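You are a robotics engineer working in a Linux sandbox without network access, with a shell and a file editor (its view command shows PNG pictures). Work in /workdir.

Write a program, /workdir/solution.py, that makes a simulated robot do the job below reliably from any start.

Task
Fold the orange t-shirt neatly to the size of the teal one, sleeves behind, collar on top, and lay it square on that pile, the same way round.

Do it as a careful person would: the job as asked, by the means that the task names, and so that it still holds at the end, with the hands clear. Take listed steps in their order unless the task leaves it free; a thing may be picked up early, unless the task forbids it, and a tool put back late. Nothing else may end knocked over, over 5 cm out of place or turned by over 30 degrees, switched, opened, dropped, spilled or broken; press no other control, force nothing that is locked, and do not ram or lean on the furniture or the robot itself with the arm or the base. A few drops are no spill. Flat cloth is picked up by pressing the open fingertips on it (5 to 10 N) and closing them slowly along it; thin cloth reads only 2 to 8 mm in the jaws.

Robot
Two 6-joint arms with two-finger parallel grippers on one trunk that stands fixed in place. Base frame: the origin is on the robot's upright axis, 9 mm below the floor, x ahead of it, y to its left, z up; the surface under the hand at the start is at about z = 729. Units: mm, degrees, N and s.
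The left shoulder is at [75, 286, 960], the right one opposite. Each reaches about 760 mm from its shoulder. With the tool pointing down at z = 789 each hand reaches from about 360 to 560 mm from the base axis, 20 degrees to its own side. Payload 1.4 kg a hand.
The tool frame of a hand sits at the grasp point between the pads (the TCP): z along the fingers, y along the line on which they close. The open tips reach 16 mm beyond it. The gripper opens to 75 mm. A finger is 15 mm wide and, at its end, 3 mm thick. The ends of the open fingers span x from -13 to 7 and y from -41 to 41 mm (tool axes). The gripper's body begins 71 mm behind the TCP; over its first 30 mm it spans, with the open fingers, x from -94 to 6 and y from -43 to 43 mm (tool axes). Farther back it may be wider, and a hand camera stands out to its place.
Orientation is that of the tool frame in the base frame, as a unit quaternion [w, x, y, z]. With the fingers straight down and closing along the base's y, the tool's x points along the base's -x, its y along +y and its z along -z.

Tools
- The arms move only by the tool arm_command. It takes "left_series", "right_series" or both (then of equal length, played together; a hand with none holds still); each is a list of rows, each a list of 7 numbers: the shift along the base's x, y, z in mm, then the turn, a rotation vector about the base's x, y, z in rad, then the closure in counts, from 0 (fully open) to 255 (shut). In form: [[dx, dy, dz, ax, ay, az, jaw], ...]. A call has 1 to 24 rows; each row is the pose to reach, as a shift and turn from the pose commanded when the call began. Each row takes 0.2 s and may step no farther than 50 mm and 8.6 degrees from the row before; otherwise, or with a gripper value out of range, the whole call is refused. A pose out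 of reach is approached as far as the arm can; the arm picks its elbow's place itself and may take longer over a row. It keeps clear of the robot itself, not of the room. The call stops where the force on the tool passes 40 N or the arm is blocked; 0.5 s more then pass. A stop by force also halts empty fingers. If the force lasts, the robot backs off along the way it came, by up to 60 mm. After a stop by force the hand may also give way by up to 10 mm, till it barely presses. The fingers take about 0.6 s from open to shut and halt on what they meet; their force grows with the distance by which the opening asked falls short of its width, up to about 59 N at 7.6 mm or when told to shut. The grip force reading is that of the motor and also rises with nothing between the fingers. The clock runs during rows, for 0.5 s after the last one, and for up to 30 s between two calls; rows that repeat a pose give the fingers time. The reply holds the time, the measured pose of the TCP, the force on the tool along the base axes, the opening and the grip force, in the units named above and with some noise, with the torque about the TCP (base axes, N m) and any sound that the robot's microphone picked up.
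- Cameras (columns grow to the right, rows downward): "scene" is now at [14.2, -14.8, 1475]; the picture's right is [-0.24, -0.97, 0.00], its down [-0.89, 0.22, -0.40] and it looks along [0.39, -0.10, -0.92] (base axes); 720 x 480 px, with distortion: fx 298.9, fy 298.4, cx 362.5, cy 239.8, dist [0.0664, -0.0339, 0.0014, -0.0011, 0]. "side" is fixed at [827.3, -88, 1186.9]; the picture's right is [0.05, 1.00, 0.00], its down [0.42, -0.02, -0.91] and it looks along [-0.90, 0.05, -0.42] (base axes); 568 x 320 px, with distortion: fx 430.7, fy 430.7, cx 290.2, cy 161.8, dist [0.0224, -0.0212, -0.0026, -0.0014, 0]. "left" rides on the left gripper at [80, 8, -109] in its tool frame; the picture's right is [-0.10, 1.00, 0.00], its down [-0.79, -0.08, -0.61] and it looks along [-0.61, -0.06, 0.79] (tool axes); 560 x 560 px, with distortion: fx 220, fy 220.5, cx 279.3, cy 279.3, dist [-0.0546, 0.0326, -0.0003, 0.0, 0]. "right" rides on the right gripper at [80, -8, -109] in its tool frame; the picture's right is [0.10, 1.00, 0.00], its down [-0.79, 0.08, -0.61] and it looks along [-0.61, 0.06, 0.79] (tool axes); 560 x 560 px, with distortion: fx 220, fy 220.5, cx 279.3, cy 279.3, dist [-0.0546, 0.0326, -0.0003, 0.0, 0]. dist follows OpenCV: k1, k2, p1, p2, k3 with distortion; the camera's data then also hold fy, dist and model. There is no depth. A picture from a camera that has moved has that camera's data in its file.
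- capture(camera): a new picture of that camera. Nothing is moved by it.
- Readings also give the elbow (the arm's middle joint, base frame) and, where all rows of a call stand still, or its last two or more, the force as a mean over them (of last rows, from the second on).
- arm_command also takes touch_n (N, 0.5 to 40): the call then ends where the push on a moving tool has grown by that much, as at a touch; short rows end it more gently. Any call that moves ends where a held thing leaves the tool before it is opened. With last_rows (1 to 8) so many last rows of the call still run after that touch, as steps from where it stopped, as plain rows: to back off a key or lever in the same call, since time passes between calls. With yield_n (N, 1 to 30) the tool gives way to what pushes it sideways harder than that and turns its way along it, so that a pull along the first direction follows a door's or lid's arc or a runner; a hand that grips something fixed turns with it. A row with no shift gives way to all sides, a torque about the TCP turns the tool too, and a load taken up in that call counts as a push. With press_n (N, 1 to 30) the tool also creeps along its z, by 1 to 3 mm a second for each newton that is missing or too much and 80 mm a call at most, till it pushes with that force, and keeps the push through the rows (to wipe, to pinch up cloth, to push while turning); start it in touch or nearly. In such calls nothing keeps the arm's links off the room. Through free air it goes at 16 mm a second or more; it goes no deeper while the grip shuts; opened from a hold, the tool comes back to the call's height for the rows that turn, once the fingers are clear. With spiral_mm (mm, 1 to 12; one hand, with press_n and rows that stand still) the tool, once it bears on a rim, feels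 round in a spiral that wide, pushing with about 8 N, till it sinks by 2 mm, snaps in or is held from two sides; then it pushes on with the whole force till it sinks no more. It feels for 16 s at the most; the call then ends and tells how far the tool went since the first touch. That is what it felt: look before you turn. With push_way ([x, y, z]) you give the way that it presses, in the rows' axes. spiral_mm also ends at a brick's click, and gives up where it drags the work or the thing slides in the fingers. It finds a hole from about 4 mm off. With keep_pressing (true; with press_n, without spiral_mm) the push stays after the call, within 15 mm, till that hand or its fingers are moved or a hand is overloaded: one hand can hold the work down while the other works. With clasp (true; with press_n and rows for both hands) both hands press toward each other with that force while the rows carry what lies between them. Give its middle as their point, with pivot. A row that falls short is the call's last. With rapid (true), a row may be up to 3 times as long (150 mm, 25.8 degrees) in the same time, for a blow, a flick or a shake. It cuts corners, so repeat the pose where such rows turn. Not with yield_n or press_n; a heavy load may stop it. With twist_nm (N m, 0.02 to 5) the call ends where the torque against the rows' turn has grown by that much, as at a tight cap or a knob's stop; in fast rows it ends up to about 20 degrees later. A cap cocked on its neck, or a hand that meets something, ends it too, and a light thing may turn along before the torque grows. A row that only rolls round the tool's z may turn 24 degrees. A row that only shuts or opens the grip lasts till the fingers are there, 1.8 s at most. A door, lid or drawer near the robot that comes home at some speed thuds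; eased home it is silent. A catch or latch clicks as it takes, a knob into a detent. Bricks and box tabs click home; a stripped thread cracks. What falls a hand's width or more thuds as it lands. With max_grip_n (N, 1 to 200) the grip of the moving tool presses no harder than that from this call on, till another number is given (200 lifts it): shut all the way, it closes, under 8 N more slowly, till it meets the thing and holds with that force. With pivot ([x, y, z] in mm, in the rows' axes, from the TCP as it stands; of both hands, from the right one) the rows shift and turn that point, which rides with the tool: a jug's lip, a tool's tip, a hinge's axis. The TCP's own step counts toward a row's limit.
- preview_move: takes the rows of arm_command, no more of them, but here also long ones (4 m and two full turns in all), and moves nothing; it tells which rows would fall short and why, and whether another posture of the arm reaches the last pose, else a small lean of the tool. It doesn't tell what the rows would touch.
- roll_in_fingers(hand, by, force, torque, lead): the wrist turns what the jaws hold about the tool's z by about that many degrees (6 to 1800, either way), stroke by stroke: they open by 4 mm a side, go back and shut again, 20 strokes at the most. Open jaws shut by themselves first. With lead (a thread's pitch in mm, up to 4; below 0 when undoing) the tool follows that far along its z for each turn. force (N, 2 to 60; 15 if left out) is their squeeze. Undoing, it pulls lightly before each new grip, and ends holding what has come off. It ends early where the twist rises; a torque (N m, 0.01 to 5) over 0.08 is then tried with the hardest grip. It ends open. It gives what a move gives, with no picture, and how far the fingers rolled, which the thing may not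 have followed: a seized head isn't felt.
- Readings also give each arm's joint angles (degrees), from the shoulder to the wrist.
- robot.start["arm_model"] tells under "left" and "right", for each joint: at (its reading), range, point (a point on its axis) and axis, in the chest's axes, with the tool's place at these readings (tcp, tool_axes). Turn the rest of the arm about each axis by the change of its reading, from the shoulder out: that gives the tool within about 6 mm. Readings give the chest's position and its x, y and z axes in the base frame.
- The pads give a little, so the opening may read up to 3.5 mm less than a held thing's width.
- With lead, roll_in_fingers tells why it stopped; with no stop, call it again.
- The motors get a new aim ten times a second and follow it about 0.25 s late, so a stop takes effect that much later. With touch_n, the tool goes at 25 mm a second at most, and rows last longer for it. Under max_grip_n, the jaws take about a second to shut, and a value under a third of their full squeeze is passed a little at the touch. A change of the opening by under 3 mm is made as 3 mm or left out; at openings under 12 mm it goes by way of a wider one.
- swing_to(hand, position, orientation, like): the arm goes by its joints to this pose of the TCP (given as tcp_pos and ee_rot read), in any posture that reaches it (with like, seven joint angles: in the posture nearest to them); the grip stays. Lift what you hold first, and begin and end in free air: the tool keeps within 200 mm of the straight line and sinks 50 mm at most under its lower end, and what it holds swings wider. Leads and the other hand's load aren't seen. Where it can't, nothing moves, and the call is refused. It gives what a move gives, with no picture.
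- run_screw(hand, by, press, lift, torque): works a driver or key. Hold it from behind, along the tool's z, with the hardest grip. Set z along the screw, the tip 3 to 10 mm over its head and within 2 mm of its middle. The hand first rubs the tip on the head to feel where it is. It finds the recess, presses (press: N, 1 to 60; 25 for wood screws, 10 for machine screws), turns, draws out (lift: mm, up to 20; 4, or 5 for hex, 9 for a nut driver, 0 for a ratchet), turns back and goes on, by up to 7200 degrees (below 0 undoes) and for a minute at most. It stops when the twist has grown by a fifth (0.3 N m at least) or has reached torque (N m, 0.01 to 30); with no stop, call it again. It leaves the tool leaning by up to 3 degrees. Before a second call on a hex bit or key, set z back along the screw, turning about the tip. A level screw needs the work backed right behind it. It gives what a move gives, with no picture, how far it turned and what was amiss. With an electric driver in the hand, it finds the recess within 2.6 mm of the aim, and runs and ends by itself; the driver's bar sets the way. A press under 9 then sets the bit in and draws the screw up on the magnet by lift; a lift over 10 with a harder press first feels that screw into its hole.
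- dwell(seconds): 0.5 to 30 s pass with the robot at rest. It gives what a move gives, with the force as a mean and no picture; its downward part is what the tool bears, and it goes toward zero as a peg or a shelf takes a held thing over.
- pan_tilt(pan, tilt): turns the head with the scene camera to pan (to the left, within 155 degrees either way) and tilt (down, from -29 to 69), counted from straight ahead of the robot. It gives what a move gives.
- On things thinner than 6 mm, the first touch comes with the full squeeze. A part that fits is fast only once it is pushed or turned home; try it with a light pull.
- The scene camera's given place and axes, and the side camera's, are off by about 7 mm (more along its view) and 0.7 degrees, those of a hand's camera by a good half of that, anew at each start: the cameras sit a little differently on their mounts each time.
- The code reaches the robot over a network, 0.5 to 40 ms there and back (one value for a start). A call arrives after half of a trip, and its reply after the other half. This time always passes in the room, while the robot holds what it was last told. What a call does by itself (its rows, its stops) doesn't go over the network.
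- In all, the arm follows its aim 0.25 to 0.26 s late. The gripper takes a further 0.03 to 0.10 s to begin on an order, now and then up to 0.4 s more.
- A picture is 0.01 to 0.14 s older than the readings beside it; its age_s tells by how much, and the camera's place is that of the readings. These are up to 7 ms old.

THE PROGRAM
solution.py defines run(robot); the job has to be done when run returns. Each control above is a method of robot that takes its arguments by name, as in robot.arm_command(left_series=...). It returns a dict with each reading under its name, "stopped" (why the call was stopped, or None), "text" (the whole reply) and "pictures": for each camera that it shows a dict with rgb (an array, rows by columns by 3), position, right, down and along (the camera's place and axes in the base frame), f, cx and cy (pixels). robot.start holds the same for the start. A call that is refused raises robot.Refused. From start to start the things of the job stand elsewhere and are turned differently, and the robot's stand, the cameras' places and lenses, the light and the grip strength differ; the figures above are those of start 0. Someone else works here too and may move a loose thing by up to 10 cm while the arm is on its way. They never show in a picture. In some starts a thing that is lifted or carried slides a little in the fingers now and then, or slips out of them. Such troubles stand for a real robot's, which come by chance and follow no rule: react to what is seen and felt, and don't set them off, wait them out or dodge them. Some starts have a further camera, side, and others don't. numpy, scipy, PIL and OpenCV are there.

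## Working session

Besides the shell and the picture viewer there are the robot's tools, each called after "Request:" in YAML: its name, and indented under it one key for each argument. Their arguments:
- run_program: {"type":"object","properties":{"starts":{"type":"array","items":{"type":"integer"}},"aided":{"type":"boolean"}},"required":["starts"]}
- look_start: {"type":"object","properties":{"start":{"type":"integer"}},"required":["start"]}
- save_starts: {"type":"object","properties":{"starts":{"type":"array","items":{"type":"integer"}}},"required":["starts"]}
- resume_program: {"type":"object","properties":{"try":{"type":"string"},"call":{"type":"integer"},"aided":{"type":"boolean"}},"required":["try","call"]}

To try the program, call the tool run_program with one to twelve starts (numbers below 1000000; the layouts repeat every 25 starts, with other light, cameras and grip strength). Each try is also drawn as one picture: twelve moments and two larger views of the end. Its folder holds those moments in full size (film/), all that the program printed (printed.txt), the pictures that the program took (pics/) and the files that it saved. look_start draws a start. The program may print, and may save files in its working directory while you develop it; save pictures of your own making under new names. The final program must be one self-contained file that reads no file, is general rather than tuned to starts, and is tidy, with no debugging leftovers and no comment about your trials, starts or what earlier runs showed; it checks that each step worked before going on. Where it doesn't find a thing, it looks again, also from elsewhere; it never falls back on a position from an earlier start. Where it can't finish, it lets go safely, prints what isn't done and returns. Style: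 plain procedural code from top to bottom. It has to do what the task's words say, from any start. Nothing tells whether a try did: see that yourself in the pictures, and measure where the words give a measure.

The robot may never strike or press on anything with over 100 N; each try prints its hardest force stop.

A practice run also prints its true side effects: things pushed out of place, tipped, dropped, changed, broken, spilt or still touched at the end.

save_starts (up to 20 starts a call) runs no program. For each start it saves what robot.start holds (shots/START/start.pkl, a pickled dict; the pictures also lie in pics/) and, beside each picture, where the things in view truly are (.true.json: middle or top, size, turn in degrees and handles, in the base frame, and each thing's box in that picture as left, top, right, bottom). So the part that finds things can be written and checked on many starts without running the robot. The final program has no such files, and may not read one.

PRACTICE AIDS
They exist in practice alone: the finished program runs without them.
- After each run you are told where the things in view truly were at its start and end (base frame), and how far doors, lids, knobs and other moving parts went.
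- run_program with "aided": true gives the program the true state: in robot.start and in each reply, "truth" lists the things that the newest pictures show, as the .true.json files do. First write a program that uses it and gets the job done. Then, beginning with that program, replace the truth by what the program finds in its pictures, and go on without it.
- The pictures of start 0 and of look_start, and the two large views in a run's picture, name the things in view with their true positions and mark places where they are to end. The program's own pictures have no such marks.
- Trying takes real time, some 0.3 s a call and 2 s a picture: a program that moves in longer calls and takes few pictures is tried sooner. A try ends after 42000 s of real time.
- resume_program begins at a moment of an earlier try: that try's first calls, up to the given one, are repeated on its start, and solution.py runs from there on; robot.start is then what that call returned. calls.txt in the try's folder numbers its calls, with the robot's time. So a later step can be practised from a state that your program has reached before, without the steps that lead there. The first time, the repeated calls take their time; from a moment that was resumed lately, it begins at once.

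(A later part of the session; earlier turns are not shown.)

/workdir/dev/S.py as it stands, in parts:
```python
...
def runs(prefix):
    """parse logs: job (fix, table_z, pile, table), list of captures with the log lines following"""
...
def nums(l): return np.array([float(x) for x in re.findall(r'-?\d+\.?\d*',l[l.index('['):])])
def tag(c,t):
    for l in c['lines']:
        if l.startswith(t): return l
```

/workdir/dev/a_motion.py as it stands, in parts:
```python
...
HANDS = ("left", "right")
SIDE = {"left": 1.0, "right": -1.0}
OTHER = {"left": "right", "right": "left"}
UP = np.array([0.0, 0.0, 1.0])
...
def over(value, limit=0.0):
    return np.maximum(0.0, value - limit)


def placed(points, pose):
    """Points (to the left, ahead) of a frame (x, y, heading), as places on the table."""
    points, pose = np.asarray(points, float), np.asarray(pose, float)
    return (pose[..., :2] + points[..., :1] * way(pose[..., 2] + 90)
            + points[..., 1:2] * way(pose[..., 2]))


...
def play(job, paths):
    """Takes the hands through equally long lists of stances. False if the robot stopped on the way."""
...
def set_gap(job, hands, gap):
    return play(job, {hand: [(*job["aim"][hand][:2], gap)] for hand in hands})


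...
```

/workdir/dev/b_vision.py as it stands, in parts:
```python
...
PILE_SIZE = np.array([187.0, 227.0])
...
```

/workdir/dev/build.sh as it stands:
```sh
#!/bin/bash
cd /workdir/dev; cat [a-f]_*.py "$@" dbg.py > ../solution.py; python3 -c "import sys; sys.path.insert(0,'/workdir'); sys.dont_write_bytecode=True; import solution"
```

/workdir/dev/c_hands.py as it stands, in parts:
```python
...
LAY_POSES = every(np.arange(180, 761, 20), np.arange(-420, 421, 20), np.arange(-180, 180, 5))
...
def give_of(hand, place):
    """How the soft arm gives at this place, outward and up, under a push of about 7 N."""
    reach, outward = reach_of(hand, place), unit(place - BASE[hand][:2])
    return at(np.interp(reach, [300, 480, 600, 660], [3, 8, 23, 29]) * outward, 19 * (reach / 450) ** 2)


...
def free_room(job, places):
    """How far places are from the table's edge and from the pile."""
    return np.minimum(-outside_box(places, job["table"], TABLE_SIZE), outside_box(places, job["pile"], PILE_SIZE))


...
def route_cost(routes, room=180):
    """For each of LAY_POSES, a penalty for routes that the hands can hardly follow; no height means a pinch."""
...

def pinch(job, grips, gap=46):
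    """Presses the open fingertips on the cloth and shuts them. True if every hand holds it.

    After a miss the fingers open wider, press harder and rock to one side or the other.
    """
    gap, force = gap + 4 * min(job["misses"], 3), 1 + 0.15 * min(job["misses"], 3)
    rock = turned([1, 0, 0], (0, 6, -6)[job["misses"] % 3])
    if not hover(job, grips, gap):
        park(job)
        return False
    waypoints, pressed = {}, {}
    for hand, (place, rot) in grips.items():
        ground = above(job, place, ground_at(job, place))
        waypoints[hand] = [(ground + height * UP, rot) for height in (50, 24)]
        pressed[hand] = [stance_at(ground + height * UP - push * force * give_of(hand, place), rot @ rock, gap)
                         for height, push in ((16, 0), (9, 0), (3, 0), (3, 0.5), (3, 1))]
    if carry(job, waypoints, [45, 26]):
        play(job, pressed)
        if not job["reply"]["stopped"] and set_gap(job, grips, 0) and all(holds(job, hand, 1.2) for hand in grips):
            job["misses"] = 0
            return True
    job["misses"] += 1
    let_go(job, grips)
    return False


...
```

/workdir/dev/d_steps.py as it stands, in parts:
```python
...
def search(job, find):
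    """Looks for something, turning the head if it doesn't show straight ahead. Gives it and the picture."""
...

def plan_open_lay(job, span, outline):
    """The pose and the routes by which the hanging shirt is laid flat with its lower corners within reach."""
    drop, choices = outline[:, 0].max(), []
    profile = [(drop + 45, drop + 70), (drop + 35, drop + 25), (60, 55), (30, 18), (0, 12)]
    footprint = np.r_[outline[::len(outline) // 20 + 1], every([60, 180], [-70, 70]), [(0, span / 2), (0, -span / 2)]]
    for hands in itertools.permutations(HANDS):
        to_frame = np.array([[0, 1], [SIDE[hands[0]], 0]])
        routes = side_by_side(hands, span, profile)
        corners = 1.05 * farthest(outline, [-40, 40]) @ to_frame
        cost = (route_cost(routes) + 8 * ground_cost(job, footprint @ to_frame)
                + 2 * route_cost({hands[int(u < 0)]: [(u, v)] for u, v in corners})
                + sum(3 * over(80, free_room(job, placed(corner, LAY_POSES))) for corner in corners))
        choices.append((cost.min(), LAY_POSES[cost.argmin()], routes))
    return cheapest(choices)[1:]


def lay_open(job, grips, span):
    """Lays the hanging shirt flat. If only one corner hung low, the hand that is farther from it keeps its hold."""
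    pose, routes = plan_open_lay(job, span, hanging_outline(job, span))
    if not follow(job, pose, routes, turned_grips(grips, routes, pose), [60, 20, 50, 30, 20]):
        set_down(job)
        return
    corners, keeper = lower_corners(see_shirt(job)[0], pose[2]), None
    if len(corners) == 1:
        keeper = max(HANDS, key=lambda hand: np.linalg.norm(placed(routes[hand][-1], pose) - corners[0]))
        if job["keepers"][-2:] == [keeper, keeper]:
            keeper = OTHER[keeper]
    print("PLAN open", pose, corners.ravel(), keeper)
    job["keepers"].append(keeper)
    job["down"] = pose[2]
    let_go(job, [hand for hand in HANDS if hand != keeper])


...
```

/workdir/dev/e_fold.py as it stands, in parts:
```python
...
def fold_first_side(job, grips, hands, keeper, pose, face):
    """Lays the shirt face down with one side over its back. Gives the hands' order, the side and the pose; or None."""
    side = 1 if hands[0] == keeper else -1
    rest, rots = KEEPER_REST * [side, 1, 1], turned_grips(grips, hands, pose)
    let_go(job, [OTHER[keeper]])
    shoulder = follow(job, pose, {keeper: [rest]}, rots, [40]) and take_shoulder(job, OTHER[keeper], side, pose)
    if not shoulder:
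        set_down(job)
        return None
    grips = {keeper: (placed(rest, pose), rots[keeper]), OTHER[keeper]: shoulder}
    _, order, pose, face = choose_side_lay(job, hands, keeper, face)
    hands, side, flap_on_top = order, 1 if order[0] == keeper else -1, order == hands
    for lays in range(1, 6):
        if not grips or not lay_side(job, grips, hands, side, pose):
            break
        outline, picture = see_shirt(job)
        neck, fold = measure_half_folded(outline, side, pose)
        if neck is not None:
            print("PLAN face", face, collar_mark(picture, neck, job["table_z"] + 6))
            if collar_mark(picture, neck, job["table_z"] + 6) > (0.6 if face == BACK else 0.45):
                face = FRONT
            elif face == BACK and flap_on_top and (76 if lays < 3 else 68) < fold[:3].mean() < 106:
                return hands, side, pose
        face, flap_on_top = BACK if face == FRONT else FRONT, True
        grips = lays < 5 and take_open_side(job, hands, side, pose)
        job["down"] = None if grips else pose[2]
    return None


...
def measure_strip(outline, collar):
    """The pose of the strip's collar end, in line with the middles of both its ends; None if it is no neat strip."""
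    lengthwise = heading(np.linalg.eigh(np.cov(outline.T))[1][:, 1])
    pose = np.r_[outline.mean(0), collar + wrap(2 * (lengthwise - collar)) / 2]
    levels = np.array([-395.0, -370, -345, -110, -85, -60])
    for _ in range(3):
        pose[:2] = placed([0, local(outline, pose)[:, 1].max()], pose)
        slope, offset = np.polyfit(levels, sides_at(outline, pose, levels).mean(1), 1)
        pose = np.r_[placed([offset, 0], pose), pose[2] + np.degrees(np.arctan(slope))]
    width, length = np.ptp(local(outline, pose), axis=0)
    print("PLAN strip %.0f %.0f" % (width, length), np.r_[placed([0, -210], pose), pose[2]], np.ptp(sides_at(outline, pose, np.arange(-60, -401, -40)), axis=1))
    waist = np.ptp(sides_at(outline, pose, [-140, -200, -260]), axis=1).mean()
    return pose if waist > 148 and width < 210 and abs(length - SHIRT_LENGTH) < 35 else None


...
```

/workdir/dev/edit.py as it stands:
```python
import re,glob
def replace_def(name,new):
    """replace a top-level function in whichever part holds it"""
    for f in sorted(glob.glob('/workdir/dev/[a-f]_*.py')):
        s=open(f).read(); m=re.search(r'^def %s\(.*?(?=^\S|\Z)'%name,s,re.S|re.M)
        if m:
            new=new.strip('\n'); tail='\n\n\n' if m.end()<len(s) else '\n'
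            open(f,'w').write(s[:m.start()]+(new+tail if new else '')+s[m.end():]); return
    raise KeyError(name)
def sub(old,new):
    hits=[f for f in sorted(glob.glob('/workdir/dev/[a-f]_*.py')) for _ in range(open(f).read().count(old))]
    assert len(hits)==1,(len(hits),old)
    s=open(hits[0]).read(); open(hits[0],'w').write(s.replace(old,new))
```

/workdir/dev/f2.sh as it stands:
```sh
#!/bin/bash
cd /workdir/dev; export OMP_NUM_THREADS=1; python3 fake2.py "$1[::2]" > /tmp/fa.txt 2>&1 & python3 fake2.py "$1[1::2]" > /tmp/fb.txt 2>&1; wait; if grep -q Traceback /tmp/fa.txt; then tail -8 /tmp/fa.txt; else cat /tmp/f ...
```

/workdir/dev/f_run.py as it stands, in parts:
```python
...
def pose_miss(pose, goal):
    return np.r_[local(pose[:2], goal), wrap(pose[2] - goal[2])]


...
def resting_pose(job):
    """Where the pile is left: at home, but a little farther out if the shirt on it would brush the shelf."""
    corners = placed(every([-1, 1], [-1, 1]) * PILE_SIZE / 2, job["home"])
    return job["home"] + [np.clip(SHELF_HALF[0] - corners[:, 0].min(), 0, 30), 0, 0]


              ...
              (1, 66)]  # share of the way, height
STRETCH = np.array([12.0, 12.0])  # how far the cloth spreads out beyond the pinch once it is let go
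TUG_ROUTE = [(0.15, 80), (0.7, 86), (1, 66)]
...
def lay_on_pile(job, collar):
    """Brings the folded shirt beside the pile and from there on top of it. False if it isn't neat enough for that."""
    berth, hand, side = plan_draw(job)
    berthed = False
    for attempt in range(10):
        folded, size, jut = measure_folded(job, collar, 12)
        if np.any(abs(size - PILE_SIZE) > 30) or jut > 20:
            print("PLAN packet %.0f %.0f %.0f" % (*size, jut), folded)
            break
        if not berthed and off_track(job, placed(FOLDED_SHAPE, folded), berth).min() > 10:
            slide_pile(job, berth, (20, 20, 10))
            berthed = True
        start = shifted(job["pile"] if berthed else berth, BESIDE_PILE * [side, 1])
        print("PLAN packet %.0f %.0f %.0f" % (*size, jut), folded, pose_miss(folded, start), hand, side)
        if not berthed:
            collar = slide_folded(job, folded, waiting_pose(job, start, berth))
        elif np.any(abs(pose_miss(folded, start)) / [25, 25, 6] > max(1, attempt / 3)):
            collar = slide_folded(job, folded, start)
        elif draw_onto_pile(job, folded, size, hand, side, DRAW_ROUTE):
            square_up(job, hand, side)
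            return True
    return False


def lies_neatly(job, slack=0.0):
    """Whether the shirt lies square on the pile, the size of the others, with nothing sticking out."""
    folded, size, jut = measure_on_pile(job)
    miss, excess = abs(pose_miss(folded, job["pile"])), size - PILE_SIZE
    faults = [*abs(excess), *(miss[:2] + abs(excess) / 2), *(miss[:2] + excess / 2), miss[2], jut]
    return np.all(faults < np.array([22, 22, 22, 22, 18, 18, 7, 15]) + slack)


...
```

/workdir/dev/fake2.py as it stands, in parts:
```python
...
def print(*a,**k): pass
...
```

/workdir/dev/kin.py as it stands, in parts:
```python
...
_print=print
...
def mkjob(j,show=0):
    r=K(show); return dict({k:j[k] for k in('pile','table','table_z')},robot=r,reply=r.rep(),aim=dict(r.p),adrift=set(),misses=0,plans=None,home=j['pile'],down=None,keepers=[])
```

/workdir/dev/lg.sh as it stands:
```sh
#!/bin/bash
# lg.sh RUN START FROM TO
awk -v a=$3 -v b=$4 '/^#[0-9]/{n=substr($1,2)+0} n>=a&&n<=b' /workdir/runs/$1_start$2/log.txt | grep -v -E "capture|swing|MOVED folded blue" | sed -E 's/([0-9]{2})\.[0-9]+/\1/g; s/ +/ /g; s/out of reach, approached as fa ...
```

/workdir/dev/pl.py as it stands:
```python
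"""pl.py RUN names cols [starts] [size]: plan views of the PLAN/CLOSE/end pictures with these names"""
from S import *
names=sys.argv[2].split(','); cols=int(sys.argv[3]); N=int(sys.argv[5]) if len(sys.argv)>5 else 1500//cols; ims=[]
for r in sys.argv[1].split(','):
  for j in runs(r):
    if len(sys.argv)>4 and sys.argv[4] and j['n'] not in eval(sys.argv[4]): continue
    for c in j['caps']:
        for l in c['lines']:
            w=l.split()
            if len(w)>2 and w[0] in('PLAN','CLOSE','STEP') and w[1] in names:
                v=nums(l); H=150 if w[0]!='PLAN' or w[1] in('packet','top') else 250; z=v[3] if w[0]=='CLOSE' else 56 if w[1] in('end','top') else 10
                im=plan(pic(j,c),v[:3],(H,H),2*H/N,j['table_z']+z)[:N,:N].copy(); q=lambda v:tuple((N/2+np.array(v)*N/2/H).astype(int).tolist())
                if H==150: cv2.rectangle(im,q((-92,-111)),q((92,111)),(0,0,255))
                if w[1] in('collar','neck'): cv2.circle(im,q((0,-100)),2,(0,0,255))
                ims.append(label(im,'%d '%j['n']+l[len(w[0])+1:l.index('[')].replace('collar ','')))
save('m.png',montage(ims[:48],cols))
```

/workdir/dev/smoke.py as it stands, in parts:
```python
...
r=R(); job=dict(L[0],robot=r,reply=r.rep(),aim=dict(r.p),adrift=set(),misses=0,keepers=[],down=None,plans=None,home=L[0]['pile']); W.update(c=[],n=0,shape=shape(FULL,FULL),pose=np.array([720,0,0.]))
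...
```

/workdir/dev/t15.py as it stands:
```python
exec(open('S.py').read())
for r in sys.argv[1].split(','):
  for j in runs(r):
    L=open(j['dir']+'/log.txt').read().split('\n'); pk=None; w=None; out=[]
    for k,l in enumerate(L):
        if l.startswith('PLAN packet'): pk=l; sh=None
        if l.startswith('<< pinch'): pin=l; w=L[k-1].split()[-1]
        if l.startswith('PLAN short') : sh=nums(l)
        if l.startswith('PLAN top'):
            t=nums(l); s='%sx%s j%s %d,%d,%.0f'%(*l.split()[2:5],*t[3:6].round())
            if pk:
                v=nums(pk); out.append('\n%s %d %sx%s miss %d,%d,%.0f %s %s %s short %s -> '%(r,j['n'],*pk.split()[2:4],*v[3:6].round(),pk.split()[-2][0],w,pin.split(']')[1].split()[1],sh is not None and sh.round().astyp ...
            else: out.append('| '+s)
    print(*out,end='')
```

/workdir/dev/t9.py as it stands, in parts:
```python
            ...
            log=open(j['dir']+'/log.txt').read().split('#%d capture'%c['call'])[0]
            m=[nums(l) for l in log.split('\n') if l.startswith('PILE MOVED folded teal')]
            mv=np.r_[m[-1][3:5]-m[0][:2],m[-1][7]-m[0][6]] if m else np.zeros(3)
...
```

View /workdir/tmp/m.png

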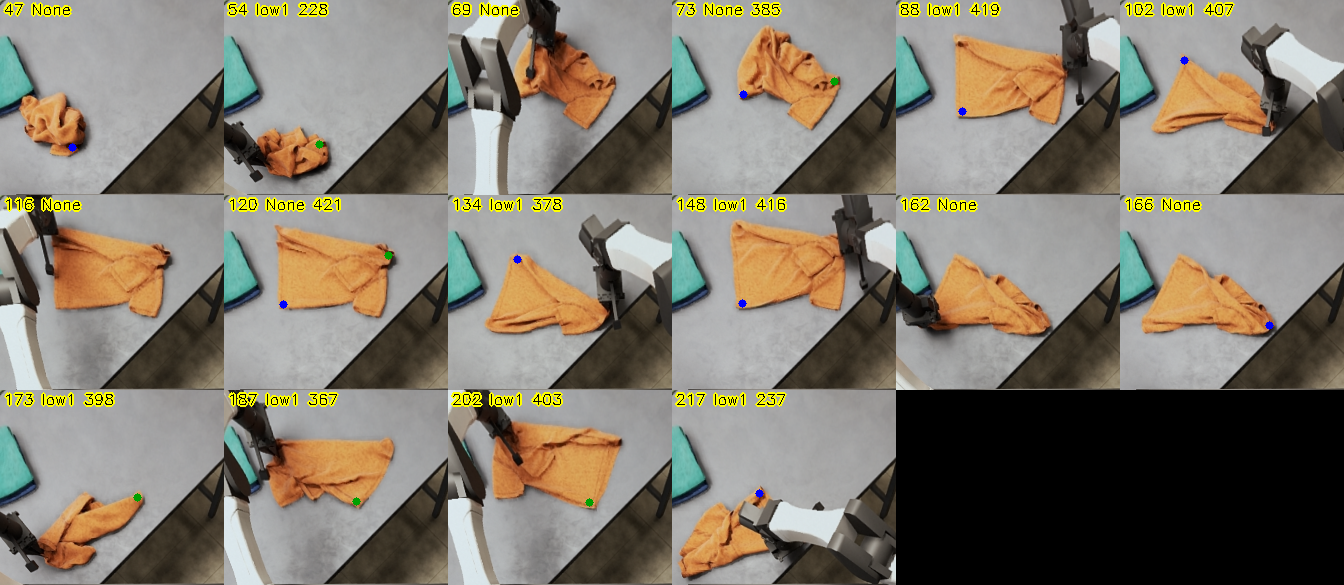

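```bash
cd /workdir/dev && cat > /tmp/e.py <<'E'
exec(open('edit.py').read())
sub('''def plan_open_lay(job, span, outline):
''','''def due_to_let_go(job):
    """The hands that have kept their hold through the last two lays."""
    return [hand for hand in HANDS if job["keepers"][-2:] == [hand, hand]]


def plan_open_lay(job, span, outline):
''')
sub('''                + sum(3 * over(80, free_room(job, placed(corner, LAY_POSES))) for corner in corners))
''','''                + sum(3 * over(80, free_room(job, placed(corner, LAY_POSES))) for corner in corners))
        for hand in due_to_let_go(job):
            cost += 2 * route_cost({hand: [corners[corners[:, 1].argmax()]], OTHER[hand]: routes[OTHER[hand]][-1:]}, 120)
''')
sub('''        if job["keepers"][-2:] == [keeper, keeper]:
''','''        if keeper in due_to_let_go(job):
''')
sub('''def pinch(job, grips, gap=46):''','''def press_gently(job, grips):
    """Eases a hand that presses hard, and presses anew after a stop by force. False if the robot stopped."""
    paths = {}
    for hand, (place, _) in grips.items():
        pos, rot, gap = job["aim"][hand]
        excess = job["reply"][hand + "_wrist_force"][2] - 14
        if job["reply"]["stopped"]:
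            paths[hand] = [(pos - 0.7 * give_of(hand, place), rot, gap)]
        elif excess > 3:
            paths[hand] = [(pos + 0.5 * excess * UP, rot, gap)]
    return not paths or play(job, paths)


def pinch(job, grips, gap=46):''')
sub('''if not job["reply"]["stopped"] and set_gap(job, grips, 0)''','''if press_gently(job, grips) and set_gap(job, grips, 0)''')
sub("(76 if lays < 3 else 68)","(79 if lays < 3 else 74)")
sub("waist > 148","waist > 158")
sub("np.any(abs(size - PILE_SIZE) > 30) or jut > 20","np.any(abs(size - PILE_SIZE) > [24, 30]) or jut > 20")
sub("STRETCH = np.array([12.0, 12.0])","STRETCH = np.array([14.0, 12.0])")
sub("np.array([22, 22, 22, 22, 18, 18, 7, 15])","np.array([20, 20, 22, 22, 18, 18, 7, 15])")
E
python3 /tmp/e.py; python3 - <<'E'
import re,glob,numpy as np
F=[]
for f in glob.glob('/workdir/runs/07[5-7]*/log.txt'):
    L=open(f).read().split('\n')
    for i,l in enumerate(L):
        if l.startswith('>> draw_onto'):
            m=[x for x in L[i:i+6] if 'n5 ' in x][-1:]; F+=[int(re.search(r'F\[([^\]]*)\]',x)[1].split()[2]) for x in m]
print(sorted(F))
E
python3 pl.py 077 strip,packet,top 7 "[491]" 220
```

```text
[6, 6, 6, 7, 8, 8, 8, 8, 9, 9, 9, 9, 9, 9, 10, 10, 10, 11, 11, 11, 11, 11, 11, 11, 11, 12, 12, 12, 12, 12, 12, 12, 12, 12, 13, 13, 14, 14, 15]
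```

View /workdir/tmp/m.png

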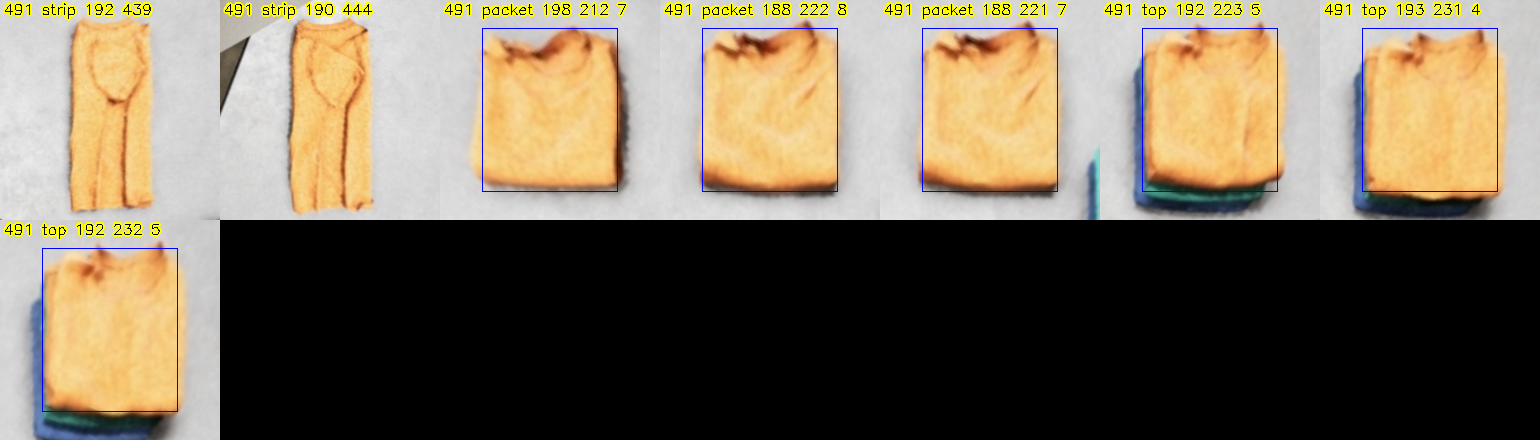

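```bash
cd /workdir/dev && sed -i "s/h+'_grip_width':max(g,\([27]\))/h+'_wrist_force':[0,0,8],h+'_grip_width':max(g,\1)/" smoke.py kin.py fake2.py && python3 smoke.py 2>&1 | tail -2 | cut -c1-200; ./f2.sh "[19,21]" | cut -c1-330; cat > t31.py <<'E'
exec(open('kin.py').read())
L=pickle.load(open('layouts.pkl','rb')); H=pickle.load(open('hang_outlines.pkl','rb'))
job=mkjob(L[19]); job['pile']=np.array([610,575,33.])
o=np.array([(0,200),(300,190),(250,0),(230,-200),(0,-200.)]); o=np.vstack([np.linspace(a,b,30) for a,b in zip(o,np.roll(o,-1,0))])
for k in ([],['right']*2):
    job['keepers']=k; p,r=plan_open_lay(job,410,o); h=list(r); _print(p,h,placed([SIDE[h[0]]*190,315],p),{a:placed(b[-1],p) for a,b in r.items()})
E
python3 t31.py; ./build.sh x_res.py; mkdir -p bak/r78 && cp [a-f]_*.py bak/r78/
```

```text
(('left', 'right'), 'left', array([560., -20.,   0.]), 1)
ok
19 t r | S1a c[10] r50 j4 | S1a c[22] r32 j4 | S2 c[14] r88 j4 | H c[14867,116] r21 j4 [481  75 310]True 3| T c[] r256 j-18 
21 t r | S1a c[8] r49 j4 | S1a c[12] r121 j4 | S2 c[8] r59 j6 | H c[9126,41] r22 j4 [602 122 325]True 1| T c[] r380 j7 
[680. 200. 175.] ['right', 'left'] [382.8 416.7] {'right': array([662.1,  -4.2]), 'left': array([697.9, 404.2])}
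[ 660.  160. -155.] ['right', 'left'] [294.2 199.1] {'right': array([746.6, -25.8]), 'left': array([573.4, 345.8])}
```

Request:
run_program:
  starts: [519,544,569,594,619,500,503,510,511,521,524,513]
  aided: true

```text
start 519: the program ran to its end; ended at 403 s after 216 calls; force stops 0; side effects: guest pile was pushed out of place; picture: runs/078_start519/film.png
truly, at the start (base frame, mm): orange t-shirt middle [437.0, 367.0, 747.0], its own corners (two of the hem, then the upper outer ends) [[419.0, 335.0, 719.0], [460.0, 359.0, 719.0], [527.0, 356.0, 718.0], [354.0, 415.0, 718.0]], the middle of its top edge [458.0, 429.0, 719.0], 21% lying open
truly, at the end (base frame, mm): orange t-shirt middle [613.0, 240.0, 724.0], its own corners (two of the hem, then the upper outer ends) [[388.0, 116.0, 719.0], [462.0, 424.0, 725.0], [760.0, 444.0, 734.0], [638.0, 13.0, 718.0]], the middle of its top edge [608.0, 255.0, 723.0], 69% lying open

start 544: the program ran to its end; ended at 470 s after 217 calls; force stops 0; side effects: guest pile was pushed out of place; picture: runs/078_start544/film.png
truly, at the start (base frame, mm): orange t-shirt middle [436.0, 367.0, 751.0], its own corners (two of the hem, then the upper outer ends) [[419.0, 335.0, 723.0], [460.0, 359.0, 723.0], [527.0, 356.0, 722.0], [354.0, 415.0, 722.0]], the middle of its top edge [458.0, 429.0, 723.0], 21% lying open
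truly, at the end (base frame, mm): orange t-shirt middle [522.0, 443.0, 735.0], its own corners (two of the hem, then the upper outer ends) [[616.0, 428.0, 731.0], [581.0, 372.0, 731.0], [523.0, 455.0, 728.0], [511.0, 402.0, 739.0]], the middle of its top edge [615.0, 373.0, 724.0], 26% lying open; folded teal t-shirt middle [364.0, 301.0, 752.0], turned -48.0 degrees; folded blue t-shirt middle [364.0, 300.0, 731.0], turned -50.0 degrees

start 569: the program ran to its end; ended at 571 s after 269 calls; force stops 0; side effects: none; picture: runs/078_start569/film.png
truly, at the start (base frame, mm): orange t-shirt middle [437.0, 367.0, 756.0], its own corners (two of the hem, then the upper outer ends) [[419.0, 335.0, 728.0], [460.0, 359.0, 728.0], [527.0, 356.0, 727.0], [354.0, 415.0, 727.0]], the middle of its top edge [458.0, 429.0, 728.0], 21% lying open
truly, at the end (base frame, mm): orange t-shirt middle [702.0, 148.0, 779.0], its own corners (two of the hem, then the upper outer ends) [[744.0, 228.0, 782.0], [775.0, 203.0, 782.0], [691.0, 196.0, 776.0], [754.0, 117.0, 782.0]], the middle of its top edge [799.0, 210.0, 769.0], 27% lying open

start 594: the program ran to its end; ended at 450 s after 198 calls; force stops 0; side effects: none; picture: runs/078_start594/film.png
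truly, at the start (base frame, mm): orange t-shirt middle [437.0, 367.0, 757.0], its own corners (two of the hem, then the upper outer ends) [[419.0, 335.0, 729.0], [460.0, 359.0, 729.0], [527.0, 356.0, 729.0], [354.0, 415.0, 729.0]], the middle of its top edge [458.0, 429.0, 729.0], 21% lying open
truly, at the end (base frame, mm): orange t-shirt middle [714.0, 147.0, 781.0], its own corners (two of the hem, then the upper outer ends) [[743.0, 234.0, 775.0], [798.0, 179.0, 778.0], [699.0, 159.0, 774.0], [756.0, 133.0, 793.0]], the middle of its top edge [817.0, 212.0, 766.0], 29% lying open

start 619: the program ran to its end; ended at 319 s after 163 calls; force stops 0; side effects: none; picture: runs/078_start619/film.png
truly, at the start (base frame, mm): orange t-shirt middle [508.0, -83.0, 759.0], its own corners (two of the hem, then the upper outer ends) [[476.0, -65.0, 731.0], [500.0, -106.0, 731.0], [496.0, -173.0, 730.0], [555.0, 0.0, 730.0]], the middle of its top edge [569.0, -104.0, 730.0], 21% lying open; folded teal t-shirt middle [298.0, -360.0, 760.0], turned -147.0 degrees; folded blue t-shirt middle [298.0, -358.0, 739.0], turned -150.0 degrees
truly, at the end (base frame, mm): orange t-shirt middle [309.0, -374.0, 783.0], its own corners (two of the hem, then the upper outer ends) [[397.0, -432.0, 780.0], [313.0, -451.0, 786.0], [378.0, -357.0, 786.0], [308.0, -340.0, 781.0]], the middle of its top edge [380.0, -469.0, 772.0], 27% lying open; folded teal t-shirt middle [309.0, -384.0, 760.0], turned -147.0 degrees; folded blue t-shirt middle [308.0, -382.0, 739.0], turned -149.0 degrees

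start 500: the program ran to its end; ended at 297 s after 157 calls; force stops 0; side effects: none; picture: runs/078_start500/film.png
truly, at the start (base frame, mm): orange t-shirt middle [343.0, -12.0, 741.0], its own corners (two of the hem, then the upper outer ends) [[311.0, -31.0, 713.0], [359.0, -30.0, 713.0], [416.0, -67.0, 712.0], [294.0, 70.0, 712.0]], the middle of its top edge [391.0, 31.0, 713.0], 20% lying open; folded teal t-shirt middle [385.0, -482.0, 742.0], turned -90.0 degrees; folded blue t-shirt middle [383.0, -479.0, 721.0], turned -93.0 degrees
truly, at the end (base frame, mm): orange t-shirt middle [385.0, -483.0, 765.0], its own corners (two of the hem, then the upper outer ends) [[485.0, -468.0, 762.0], [455.0, -487.0, 758.0], [406.0, -452.0, 774.0], [360.0, -442.0, 762.0]], the middle of its top edge [498.0, -484.0, 754.0], 26% lying open; folded teal t-shirt middle [385.0, -482.0, 742.0], turned -90.0 degrees; folded blue t-shirt middle [383.0, -479.0, 721.0], turned -93.0 degrees

start 503: the program ran to its end; ended at 376 s after 190 calls; force stops 0; side effects: none; picture: runs/078_start503/film.png
truly, at the start (base frame, mm): orange t-shirt middle [358.0, -102.0, 758.0], its own corners (two of the hem, then the upper outer ends) [[323.0, -113.0, 729.0], [369.0, -123.0, 729.0], [417.0, -171.0, 729.0], [329.0, -11.0, 729.0]], the middle of its top edge [415.0, -70.0, 729.0], 21% lying open; folded teal t-shirt middle [417.0, -384.0, 759.0], turned -63.0 degrees; folded blue t-shirt middle [413.0, -386.0, 738.0], turned -66.0 degrees
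truly, at the end (base frame, mm): orange t-shirt middle [419.0, -384.0, 782.0], its own corners (two of the hem, then the upper outer ends) [[504.0, -345.0, 776.0], [510.0, -411.0, 777.0], [399.0, -396.0, 774.0], [450.0, -417.0, 787.0]], the middle of its top edge [523.0, -345.0, 769.0], 27% lying open; folded teal t-shirt middle [417.0, -384.0, 759.0], turned -63.0 degrees; folded blue t-shirt middle [413.0, -386.0, 738.0], turned -66.0 degrees

start 510: the program ran to its end; ended at 314 s after 160 calls; force stops 0; side effects: none; picture: runs/078_start510/film.png
truly, at the start (base frame, mm): orange t-shirt middle [382.0, -192.0, 748.0], its own corners (two of the hem, then the upper outer ends) [[352.0, -170.0, 720.0], [371.0, -214.0, 720.0], [360.0, -281.0, 719.0], [439.0, -115.0, 719.0]], the middle of its top edge [441.0, -220.0, 720.0], 21% lying open; folded teal t-shirt middle [335.0, -465.0, 750.0], turned -145.0 degrees; folded blue t-shirt middle [335.0, -462.0, 728.0], turned -148.0 degrees
truly, at the end (base frame, mm): orange t-shirt middle [333.0, -455.0, 772.0], its own corners (two of the hem, then the upper outer ends) [[410.0, -521.0, 774.0], [357.0, -540.0, 772.0], [400.0, -468.0, 780.0], [328.0, -398.0, 769.0]], the middle of its top edge [403.0, -548.0, 762.0], 27% lying open; folded teal t-shirt middle [335.0, -465.0, 750.0], turned -145.0 degrees; folded blue t-shirt middle [335.0, -462.0, 728.0], turned -148.0 degrees

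start 511: the program ran to its end; ended at 305 s after 160 calls; force stops 0; side effects: none; picture: runs/078_start511/film.png
truly, at the start (base frame, mm): orange t-shirt middle [538.0, -15.0, 743.0], its own corners (two of the hem, then the upper outer ends) [[517.0, 14.0, 714.0], [521.0, -33.0, 714.0], [489.0, -92.0, 714.0], [616.0, 40.0, 714.0]], the middle of its top edge [585.0, -60.0, 714.0], 21% lying open; folded teal t-shirt middle [305.0, -325.0, 744.0], turned -107.0 degrees; folded blue t-shirt middle [303.0, -322.0, 723.0], turned -109.0 degrees
truly, at the end (base frame, mm): orange t-shirt middle [333.0, -336.0, 766.0], its own corners (two of the hem, then the upper outer ends) [[413.0, -345.0, 762.0], [385.0, -387.0, 763.0], [388.0, -306.0, 770.0], [335.0, -370.0, 768.0]], the middle of its top edge [444.0, -367.0, 741.0], 29% lying open; folded teal t-shirt middle [326.0, -339.0, 744.0], turned -105.0 degrees; folded blue t-shirt middle [323.0, -337.0, 723.0], turned -107.0 degrees

start 521: the program ran to its end; ended at 307 s after 161 calls; force stops 0; side effects: none; picture: runs/078_start521/film.png
truly, at the start (base frame, mm): orange t-shirt middle [434.0, 268.0, 743.0], its own corners (two of the hem, then the upper outer ends) [[398.0, 275.0, 714.0], [433.0, 244.0, 714.0], [451.0, 179.0, 714.0], [453.0, 362.0, 714.0]], the middle of its top edge [499.0, 268.0, 714.0], 21% lying open; folded teal t-shirt middle [458.0, -170.0, 744.0], turned -94.0 degrees; folded blue t-shirt middle [457.0, -169.0, 723.0], turned -96.0 degrees
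truly, at the end (base frame, mm): orange t-shirt middle [443.0, -174.0, 768.0], its own corners (two of the hem, then the upper outer ends) [[542.0, -146.0, 761.0], [536.0, -212.0, 762.0], [422.0, -180.0, 759.0], [445.0, -217.0, 777.0]], the middle of its top edge [557.0, -186.0, 757.0], 25% lying open

start 524: the program ran to its end; ended at 355 s after 181 calls; force stops 0; side effects: none; picture: runs/078_start524/film.png
truly, at the start (base frame, mm): orange t-shirt middle [428.0, -93.0, 753.0], its own corners (two of the hem, then the upper outer ends) [[402.0, -67.0, 725.0], [413.0, -113.0, 725.0], [390.0, -176.0, 724.0], [497.0, -28.0, 724.0]], the middle of its top edge [480.0, -131.0, 724.0], 21% lying open; folded teal t-shirt middle [262.0, -382.0, 754.0], turned -126.0 degrees; folded blue t-shirt middle [266.0, -377.0, 733.0], turned -129.0 degrees
truly, at the end (base frame, mm): orange t-shirt middle [293.0, -382.0, 777.0], its own corners (two of the hem, then the upper outer ends) [[381.0, -408.0, 775.0], [363.0, -437.0, 776.0], [330.0, -350.0, 784.0], [282.0, -404.0, 776.0]], the middle of its top edge [390.0, -432.0, 767.0], 26% lying open; folded teal t-shirt middle [296.0, -387.0, 754.0], turned -119.0 degrees; folded blue t-shirt middle [306.0, -383.0, 733.0], turned -123.0 degrees

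start 513: the program ran to its end; ended at 428 s after 223 calls; force stops 0; side effects: none; picture: runs/078_start513/film.png
truly, at the start (base frame, mm): orange t-shirt middle [502.0, 3.0, 743.0], its own corners (two of the hem, then the upper outer ends) [[478.0, 32.0, 714.0], [486.0, -15.0, 714.0], [458.0, -77.0, 714.0], [576.0, 63.0, 714.0]], the middle of its top edge [552.0, -39.0, 714.0], 21% lying open; folded teal t-shirt middle [207.0, -337.0, 744.0], turned -104.0 degrees; folded blue t-shirt middle [203.0, -335.0, 723.0], turned -106.0 degrees
truly, at the end (base frame, mm): orange t-shirt middle [243.0, -343.0, 767.0], its own corners (two of the hem, then the upper outer ends) [[348.0, -334.0, 766.0], [317.0, -364.0, 760.0], [280.0, -283.0, 778.0], [200.0, -313.0, 763.0]], the middle of its top edge [362.0, -336.0, 762.0], 26% lying open; folded teal t-shirt middle [247.0, -345.0, 744.0], turned -95.0 degrees; folded blue t-shirt middle [248.0, -343.0, 723.0], turned -99.0 degrees
```

```bash
cd /workdir/dev; python3 sum.py 078; python3 t15.py 078 2>&1 | tail -15 | sed 's/short False//'; python3 pl.py 078 T 5 "[500,503,510,511,513,521,524,569,594,619]" 240
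```

```text
500 t297.1 make_room sp 399 HEM 264 (21 w102 m0.79) S1@65 side side S2@95 H4@107 sl sl T@129 NEAT push_home NEAT
503 t375.6 make_room sp 408 HEM 287 (13 w98 m0.86) S1@67 side side side side S2@123 H4@135 sl sl sl T@162 NEAT push_home NEAT
510 t313.6 make_room sp 398 HEM 285 (22 w98 m0.80) S1@67 side side S2@97 H4@109 sl sl T@132 NEAT push_home NEAT
511 t305.2 make_room sp 380 HEM 231 (31 w92 m0.79) S1@64 side side S2@94 H4@106 sl sl PM124:24 sl T@132 PM149:3 NEAT push_home NEAT
513 t427.1 make_room sp 363 low1 310 low1 363 low1 500 low1 379 HEM 278 (19 w104 m0.77) S1@121 side side S2@151 H4@163 sl sl PM182:78 PM183:14 sl T@190 NEAT push_home PM216:50 UNNEAT BAD:pile Not done: the t-shirt does not lie neatly on the pile.
519 t402.7 make_room sl PM40:149 PM41:284 PM42:11 draw_nearer low1 260 low1 333 low1 489 low1 442 HEM 288 (14 w104 m0.27) S1@119 side miss miss miss sp 431 draw_nearer low1 473 low1 448 Not done: the pile is not back in its place. Not done: the t-shirt is not folded.
521 t307.2 make_room sp 445 HEM 285 (24 w96 m0.85) S1@69 side !reach84 side S2@100 H4@112 sl sl T@133 NEAT push_home NEAT
524 t354.5 make_room sp 374 HEM 248 (30 w100 m0.80) S1@66 side side S2@96 H4@108 sl sl PM127:89 PM128:4 sl T@135 NEAT push_home PM162:59 NEAT
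544 t469.6 make_room sl PM40:145 PM41:283 PM42:11 draw_nearer low1 287 low1 320 low1 481 low1 405 HEM 289 (28 w104 m0.32) S1@121 side side side S2@164 H4@176 sl sl sl PM200:202 PM201:284 PM202:13 sl make_room sl PM212:173 PM213:142 BAD:pile Not done: the pile is not back in its place. Not done: the t-shirt is not on the pile.
569 t570.7 make_room sl PM40:144 PM41:284 PM42:10 draw_nearer low1 297 low1 257 sp 337 low1 491 low2 326 HEM 293 (33 w74 m0.33) S1@137 side side side S2@180 H4@192 sl sl sl PM216:207 PM217:302 PM218:12 sl T@225 T@236 !reach241 UNNEAT push_home PM263:133 PM264:39 BAD:pile Not done: the t-shirt does not lie neatly on the pile.
594 t450.0 make_room sl PM40:173 PM41:232 draw_nearer low1 426 HEM 292 (36 w86 m0.29) S1@77 side side side S2@120 H4@132 sl sl sl PM156:191 PM157:269 PM158:14 sl T@165 UNNEAT push_home PM192:134 PM193:4 BAD:pile Not done: the t-shirt does not lie neatly on the pile.
619 t318.4 make_room sp 390 HEM 266 (13 w99 m0.85) S1@66 side side S2@96 H4@108 sl sl PM127:27 sl T@135 NEAT push_home NEAT

078 500 180x220 miss 3,-5,-2 r w5.8 lean0  -> 186x215 j3 -6,11,-0 | 183x223 j4 -4,4,-3 | 183x223 j4 -4,4,-3
078 503 185x224 miss -5,-1,-3 r w6.2 lean0  -> 194x217 j8 -1,18,-2 | 190x224 j11 1,13,-4 | 190x224 j11 1,14,-5
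078 510 184x227 miss 12,3,-1 r w7.6 lean0  -> 180x220 j6 2,10,1 | 182x232 j6 3,-10,2 | 182x231 j5 2,-10,2
078 511 191x231 miss -2,-2,-6 r w6.1 lean-1  -> 186x219 j7 5,14,-3 | 185x227 j6 9,9,-2 | 185x227 j6 10,9,-2
078 513 177x225 miss -5,-3,-2 r w6.8 lean-10  -> 176x221 j6 3,16,5 | 177x223 j9 4,12,7 | 179x216 j2 10,39,11
078 521 177x225 miss -7,2,2 r w7.2 lean26  -> 175x218 j9 3,-15,0 | 177x226 j9 4,-17,-0 | 177x226 j9 3,-17,1
078 524 180x226 miss 2,3,-1 r w6.7 lean0  -> 181x219 j8 4,7,0 | 180x225 j7 6,-2,5 | 182x225 j8 4,-6,3
078 569 185x222 miss 3,6,0 l w7.0 lean26  -> 195x216 j7 10,11,15 | 187x220 j9 12,6,9 | 190x226 j7 12,1,9
078 594 194x229 miss 1,5,-1 l w5.6 lean29  -> 209x220 j6 5,10,13 | 208x227 j4 3,7,14
078 619 189x231 miss 13,2,-1 r w7.0 lean0  -> 183x228 j9 7,10,0 | 184x235 j7 4,-3,1 | 184x235 j7 4,-3,1
```

View /workdir/tmp/m.png

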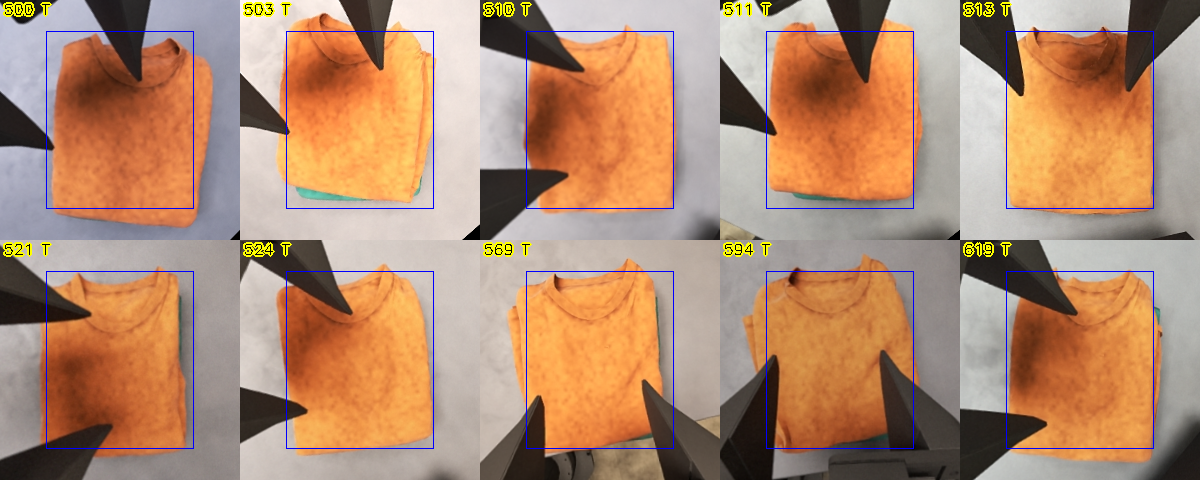

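```bash
cd /workdir/dev && f(){ sed -E 's/([0-9])\.[0-9]+/\1/g; s/ +/ /g; s/PLAN //; s/PILE MOVED folded//; s/t-shirt//' | cut -c1-150; }; echo 513; grep -E "SURVEY|PLAN (push|top|pile)|MOVED folded teal" ../runs/078_start513/log.txt | f; for s in 075_start437 077_start487 078_start569 078_start594; do echo $s; grep -B9 -m1 "PLAN bow" ../runs/$s/log.txt | grep -E "PLAN|pinch" | f; done; echo 544; grep -E "PLAN (packet|pile)|MOVED folded teal" ../runs/078_start544/log.txt | f; echo 519; ./lg.sh 078 519 135 165 | grep -E "S1|pinch|n5 .*w(4[1-9]|5)|n1 .*w[0-9]\.[0-9]" | cut -c1-130
```

```text
513
SURVEY 709 [ 214 -335 -12] [ 492 -126 -45. ] [ 3 -2 6 0 -0 -0]
pile [ 214 -335 -12] [ 323 -352 -12] 2 {'right': array([ 0., 30.])}
 teal  [207, -337, 744] [284, -349, 741] -104 -104
 teal  [284, -349, 741] [298, -351, 744] -104 -104
top 176 221 6 [ 299. -352 -16 ] [ 2 16 5 ]
top 177 223 9 [ 297 -352 -17] [ 4 12 6]
push [ 297 -352 -17] [ 0 84 -5] 12 right
 teal  [297, -352, 744] [247, -345, 744] -105 -95
top 179 216 2 [ 223 -346 -11] [10 39 11]
075_start437
077_start487
packet 187 225 7 [713 71 344] [-3 17 4 ] left 1
<< pinch l [642. 13.] yaw-30 lean39 True
bow 3 [-10 13] [ 0 17]
078_start569
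packet 185 222 15 [562 338 395] [3 6 0] left 1
<< pinch l [562. 248.] yaw-0 lean26 True
bow -1 [ 4 -7] [ 1 24]
078_start594
packet 194 229 12 [570 356 399] [ 1 5 -0] left 1
<< pinch l [578. 260.] yaw-10 lean29 True
bow -6 [ 13 -24] [-1 31]
544
pile [711 158 33] [585. 600. 33] 124 {'left': array([40., 0.])}
 teal  [714, 158, 752] [678, 298, 750] -57 -60
 teal  [678, 298, 750] [598, 569, 750] -60 -59
 teal  [598, 569, 750] [590, 577, 752] -59 -58
packet 194 220 13 [601 84 322] [-224 -128 -70] left 1
pile [584 570 31] [578 70 33] 27 {'left': array([-20., -25.])}
 teal  [590, 577, 752] [610, 376, 750] -58 -57
 teal  [610, 376, 750] [595, 92, 750] -57 -51
 teal  [595, 92, 750] [589, 81, 752] -51 -49
packet 188 218 16 [250 485 395 ] [ 301 -140 -5] left 1
packet 184 221 25 [558 355 402]
pile [588 82 41] [360. 300. 41] 8 {'left': array([40., 0.])}
 teal  [589, 81, 752] [469, 206, 750] -49 -50
 teal  [469, 206, 750] [364, 301, 752] -50 -48
519
PLAN S1 23 [494 254 55] [117 141 157 202] [ 146 -458]
PLAN S1 23 [494 254 55] [117 141 157 202] [ 146 -458]
#141 t262 n5 | l [542 390 735] F[6 2 8] w41 | r [302 103 737] F[1 4 8] w42
#142 t267 n1 | l [541 390 734] F[1 1 8] w3.9 | r [316 108 737] F[0 0 6] w0.0
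<< pinch r [305. 102.] yaw-260 lean0 l [541. 393.] yaw55 lean0 False
PLAN S1 16 [485 256 57] [127 151 166 205] [ 145 -452]
#149 t280 n5 | l [523 390 737] F[6 2 8] w46 | r [307 95 734] F[0 4 8] w46
#150 t281 n1 | l [523 389 734] F[ 2 2 10] w2.9 | r [322 101 736] F[1 1 8] w0.0
<< pinch r [306. 103.] yaw-260 lean0 l [526. 392.] yaw55 lean0 False
PLAN S1 17 [478 258 58] [133 156 170 209] [ 144 -448]
#157 t294 n5 | l [518 391 736] F[ 3 2 10] w49 | r [309 107 739] F[ 1 7 12] w49
#158 t296 n1 | l [524 388 734] F[4 1 8] w3.1 | r [322 113 737] F[2 2 8] w0.0
<< pinch r [306. 106.] yaw-255 lean0 l [516. 393.] yaw60 lean0 False
#165 t309 n5 | l [411 366 733] F[ 1 -1 10] w58 | r [607 -1 738] F[2 2 9] w58
```

```bash
cd /workdir/dev && cat > t32.py <<'E'
exec(open('S.py').read())
for r in sys.argv[1].split(','):
  for j in runs(r):
    L=open(j['dir']+'/log.txt').read().split('\n'); first=None; out=[]; pushed=0
    for k,l in enumerate(L):
        if l.startswith('PILE MOVED folded teal'):
            v=nums(l); first=np.r_[v[:2],v[6]+90] if first is None else first; cur=np.r_[v[3:5],v[7]+90]
        if l.startswith('PLAN push'): pushed+=1
        if pushed and l.startswith('PLAN top'): est=nums(l)[:3]; out=['est-true',pose_miss(est,cur).round()]
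    if pushed:
        j['home']=j['pile']; g=resting_pose(j); print(j['n'],j['n']%25,'n',pushed,'rest',(g-j['home'])[0].round(),'home err',pose_miss(j['pile'],first).round(),'true-goal',pose_miss(cur,first+g-j['home']).round(),'disp',np.linalg.norm((cur-first)[:2]).round(),*out)
E
python3 t32.py 075,076,077,078; python3 pl.py 078 S1,packet,top 7 "[513,544,519]" 200
```

```text
434 9 n 2 rest 30.0 home err [-1. -1.  0.] true-goal [2. 3. 0.] disp 34.0 est-true [-5. -4. -0.]
438 13 n 2 rest 30.0 home err [3. 8. 2.] true-goal [-4.  4.  5.] disp 33.0 est-true [ 3. 11.  3.]
441 16 n 1 rest 0.0 home err [ 2. -1.  1.] true-goal [ 0. -1.  1.] disp 1.0 est-true [ 6.  0. -2.]
442 17 n 1 rest 0.0 home err [ 2.  2. -2.] true-goal [ 2.  3. -2.] disp 4.0 est-true [ 2.  4. -5.]
445 20 n 1 rest 0.0 home err [ 2. -4.  0.] true-goal [-16.  -6.  -7.] disp 17.0 est-true [ 4. -6.  1.]
449 24 n 1 rest 30.0 home err [1. 1. 1.] true-goal [-9.  9.  7.] disp 34.0 est-true [1. 2. 0.]
466 16 n 1 rest 0.0 home err [ 2. -2.  1.] true-goal [ 7. -8.  7.] disp 11.0 est-true [ 1. -3. -2.]
470 20 n 1 rest 0.0 home err [ 5. -7.  0.] true-goal [-14. -11.  -6.] disp 18.0
476 1 n 1 rest 30.0 home err [ 2. -2.  1.] true-goal [1. 1. 0.] disp 31.0 est-true [2. 4. 1.]
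483 8 n 1 rest 30.0 home err [1. 4. 2.] true-goal [ 6.  6. -3.] disp 38.0 est-true [-0.  6.  3.]
484 9 n 2 rest 30.0 home err [-1.  1.  1.] true-goal [-4. -4. -5.] disp 24.0 est-true [2. 5. 2.]
488 13 n 2 rest 30.0 home err [3. 8. 1.] true-goal [-7.  9.  4.] disp 38.0 est-true [4. 9. 2.]
491 16 n 1 rest 0.0 home err [ 3. -3.  1.] true-goal [-6. -3.  1.] disp 7.0 est-true [3. 0. 1.]
492 17 n 1 rest 0.0 home err [-0.  1.  0.] true-goal [4. 4. 1.] disp 5.0 est-true [ 2.  2. -1.]
495 20 n 1 rest 0.0 home err [ 3. -5.  0.] true-goal [-17. -12.  -8.] disp 21.0 est-true [ 2. -2. -1.]
499 24 n 1 rest 30.0 home err [0. 2. 1.] true-goal [-9.  8.  6.] disp 33.0 est-true [-1.  1.  0.]
513 13 n 1 rest 30.0 home err [3. 7. 2.] true-goal [-5. 12.  9.] disp 41.0 est-true [ -4. -23.  -7.]
524 24 n 3 rest 30.0 home err [0. 1. 1.] true-goal [-1.  8.  7.] disp 36.0 est-true [-3.  4. -2.]
569 19 n 1 rest 0.0 home err [ 1. -0.  0.] true-goal [-10. -15.   4.] disp 17.0
594 19 n 1 rest 0.0 home err [-0.  2.  1.] true-goal [-6. -7.  2.] disp 9.0
```

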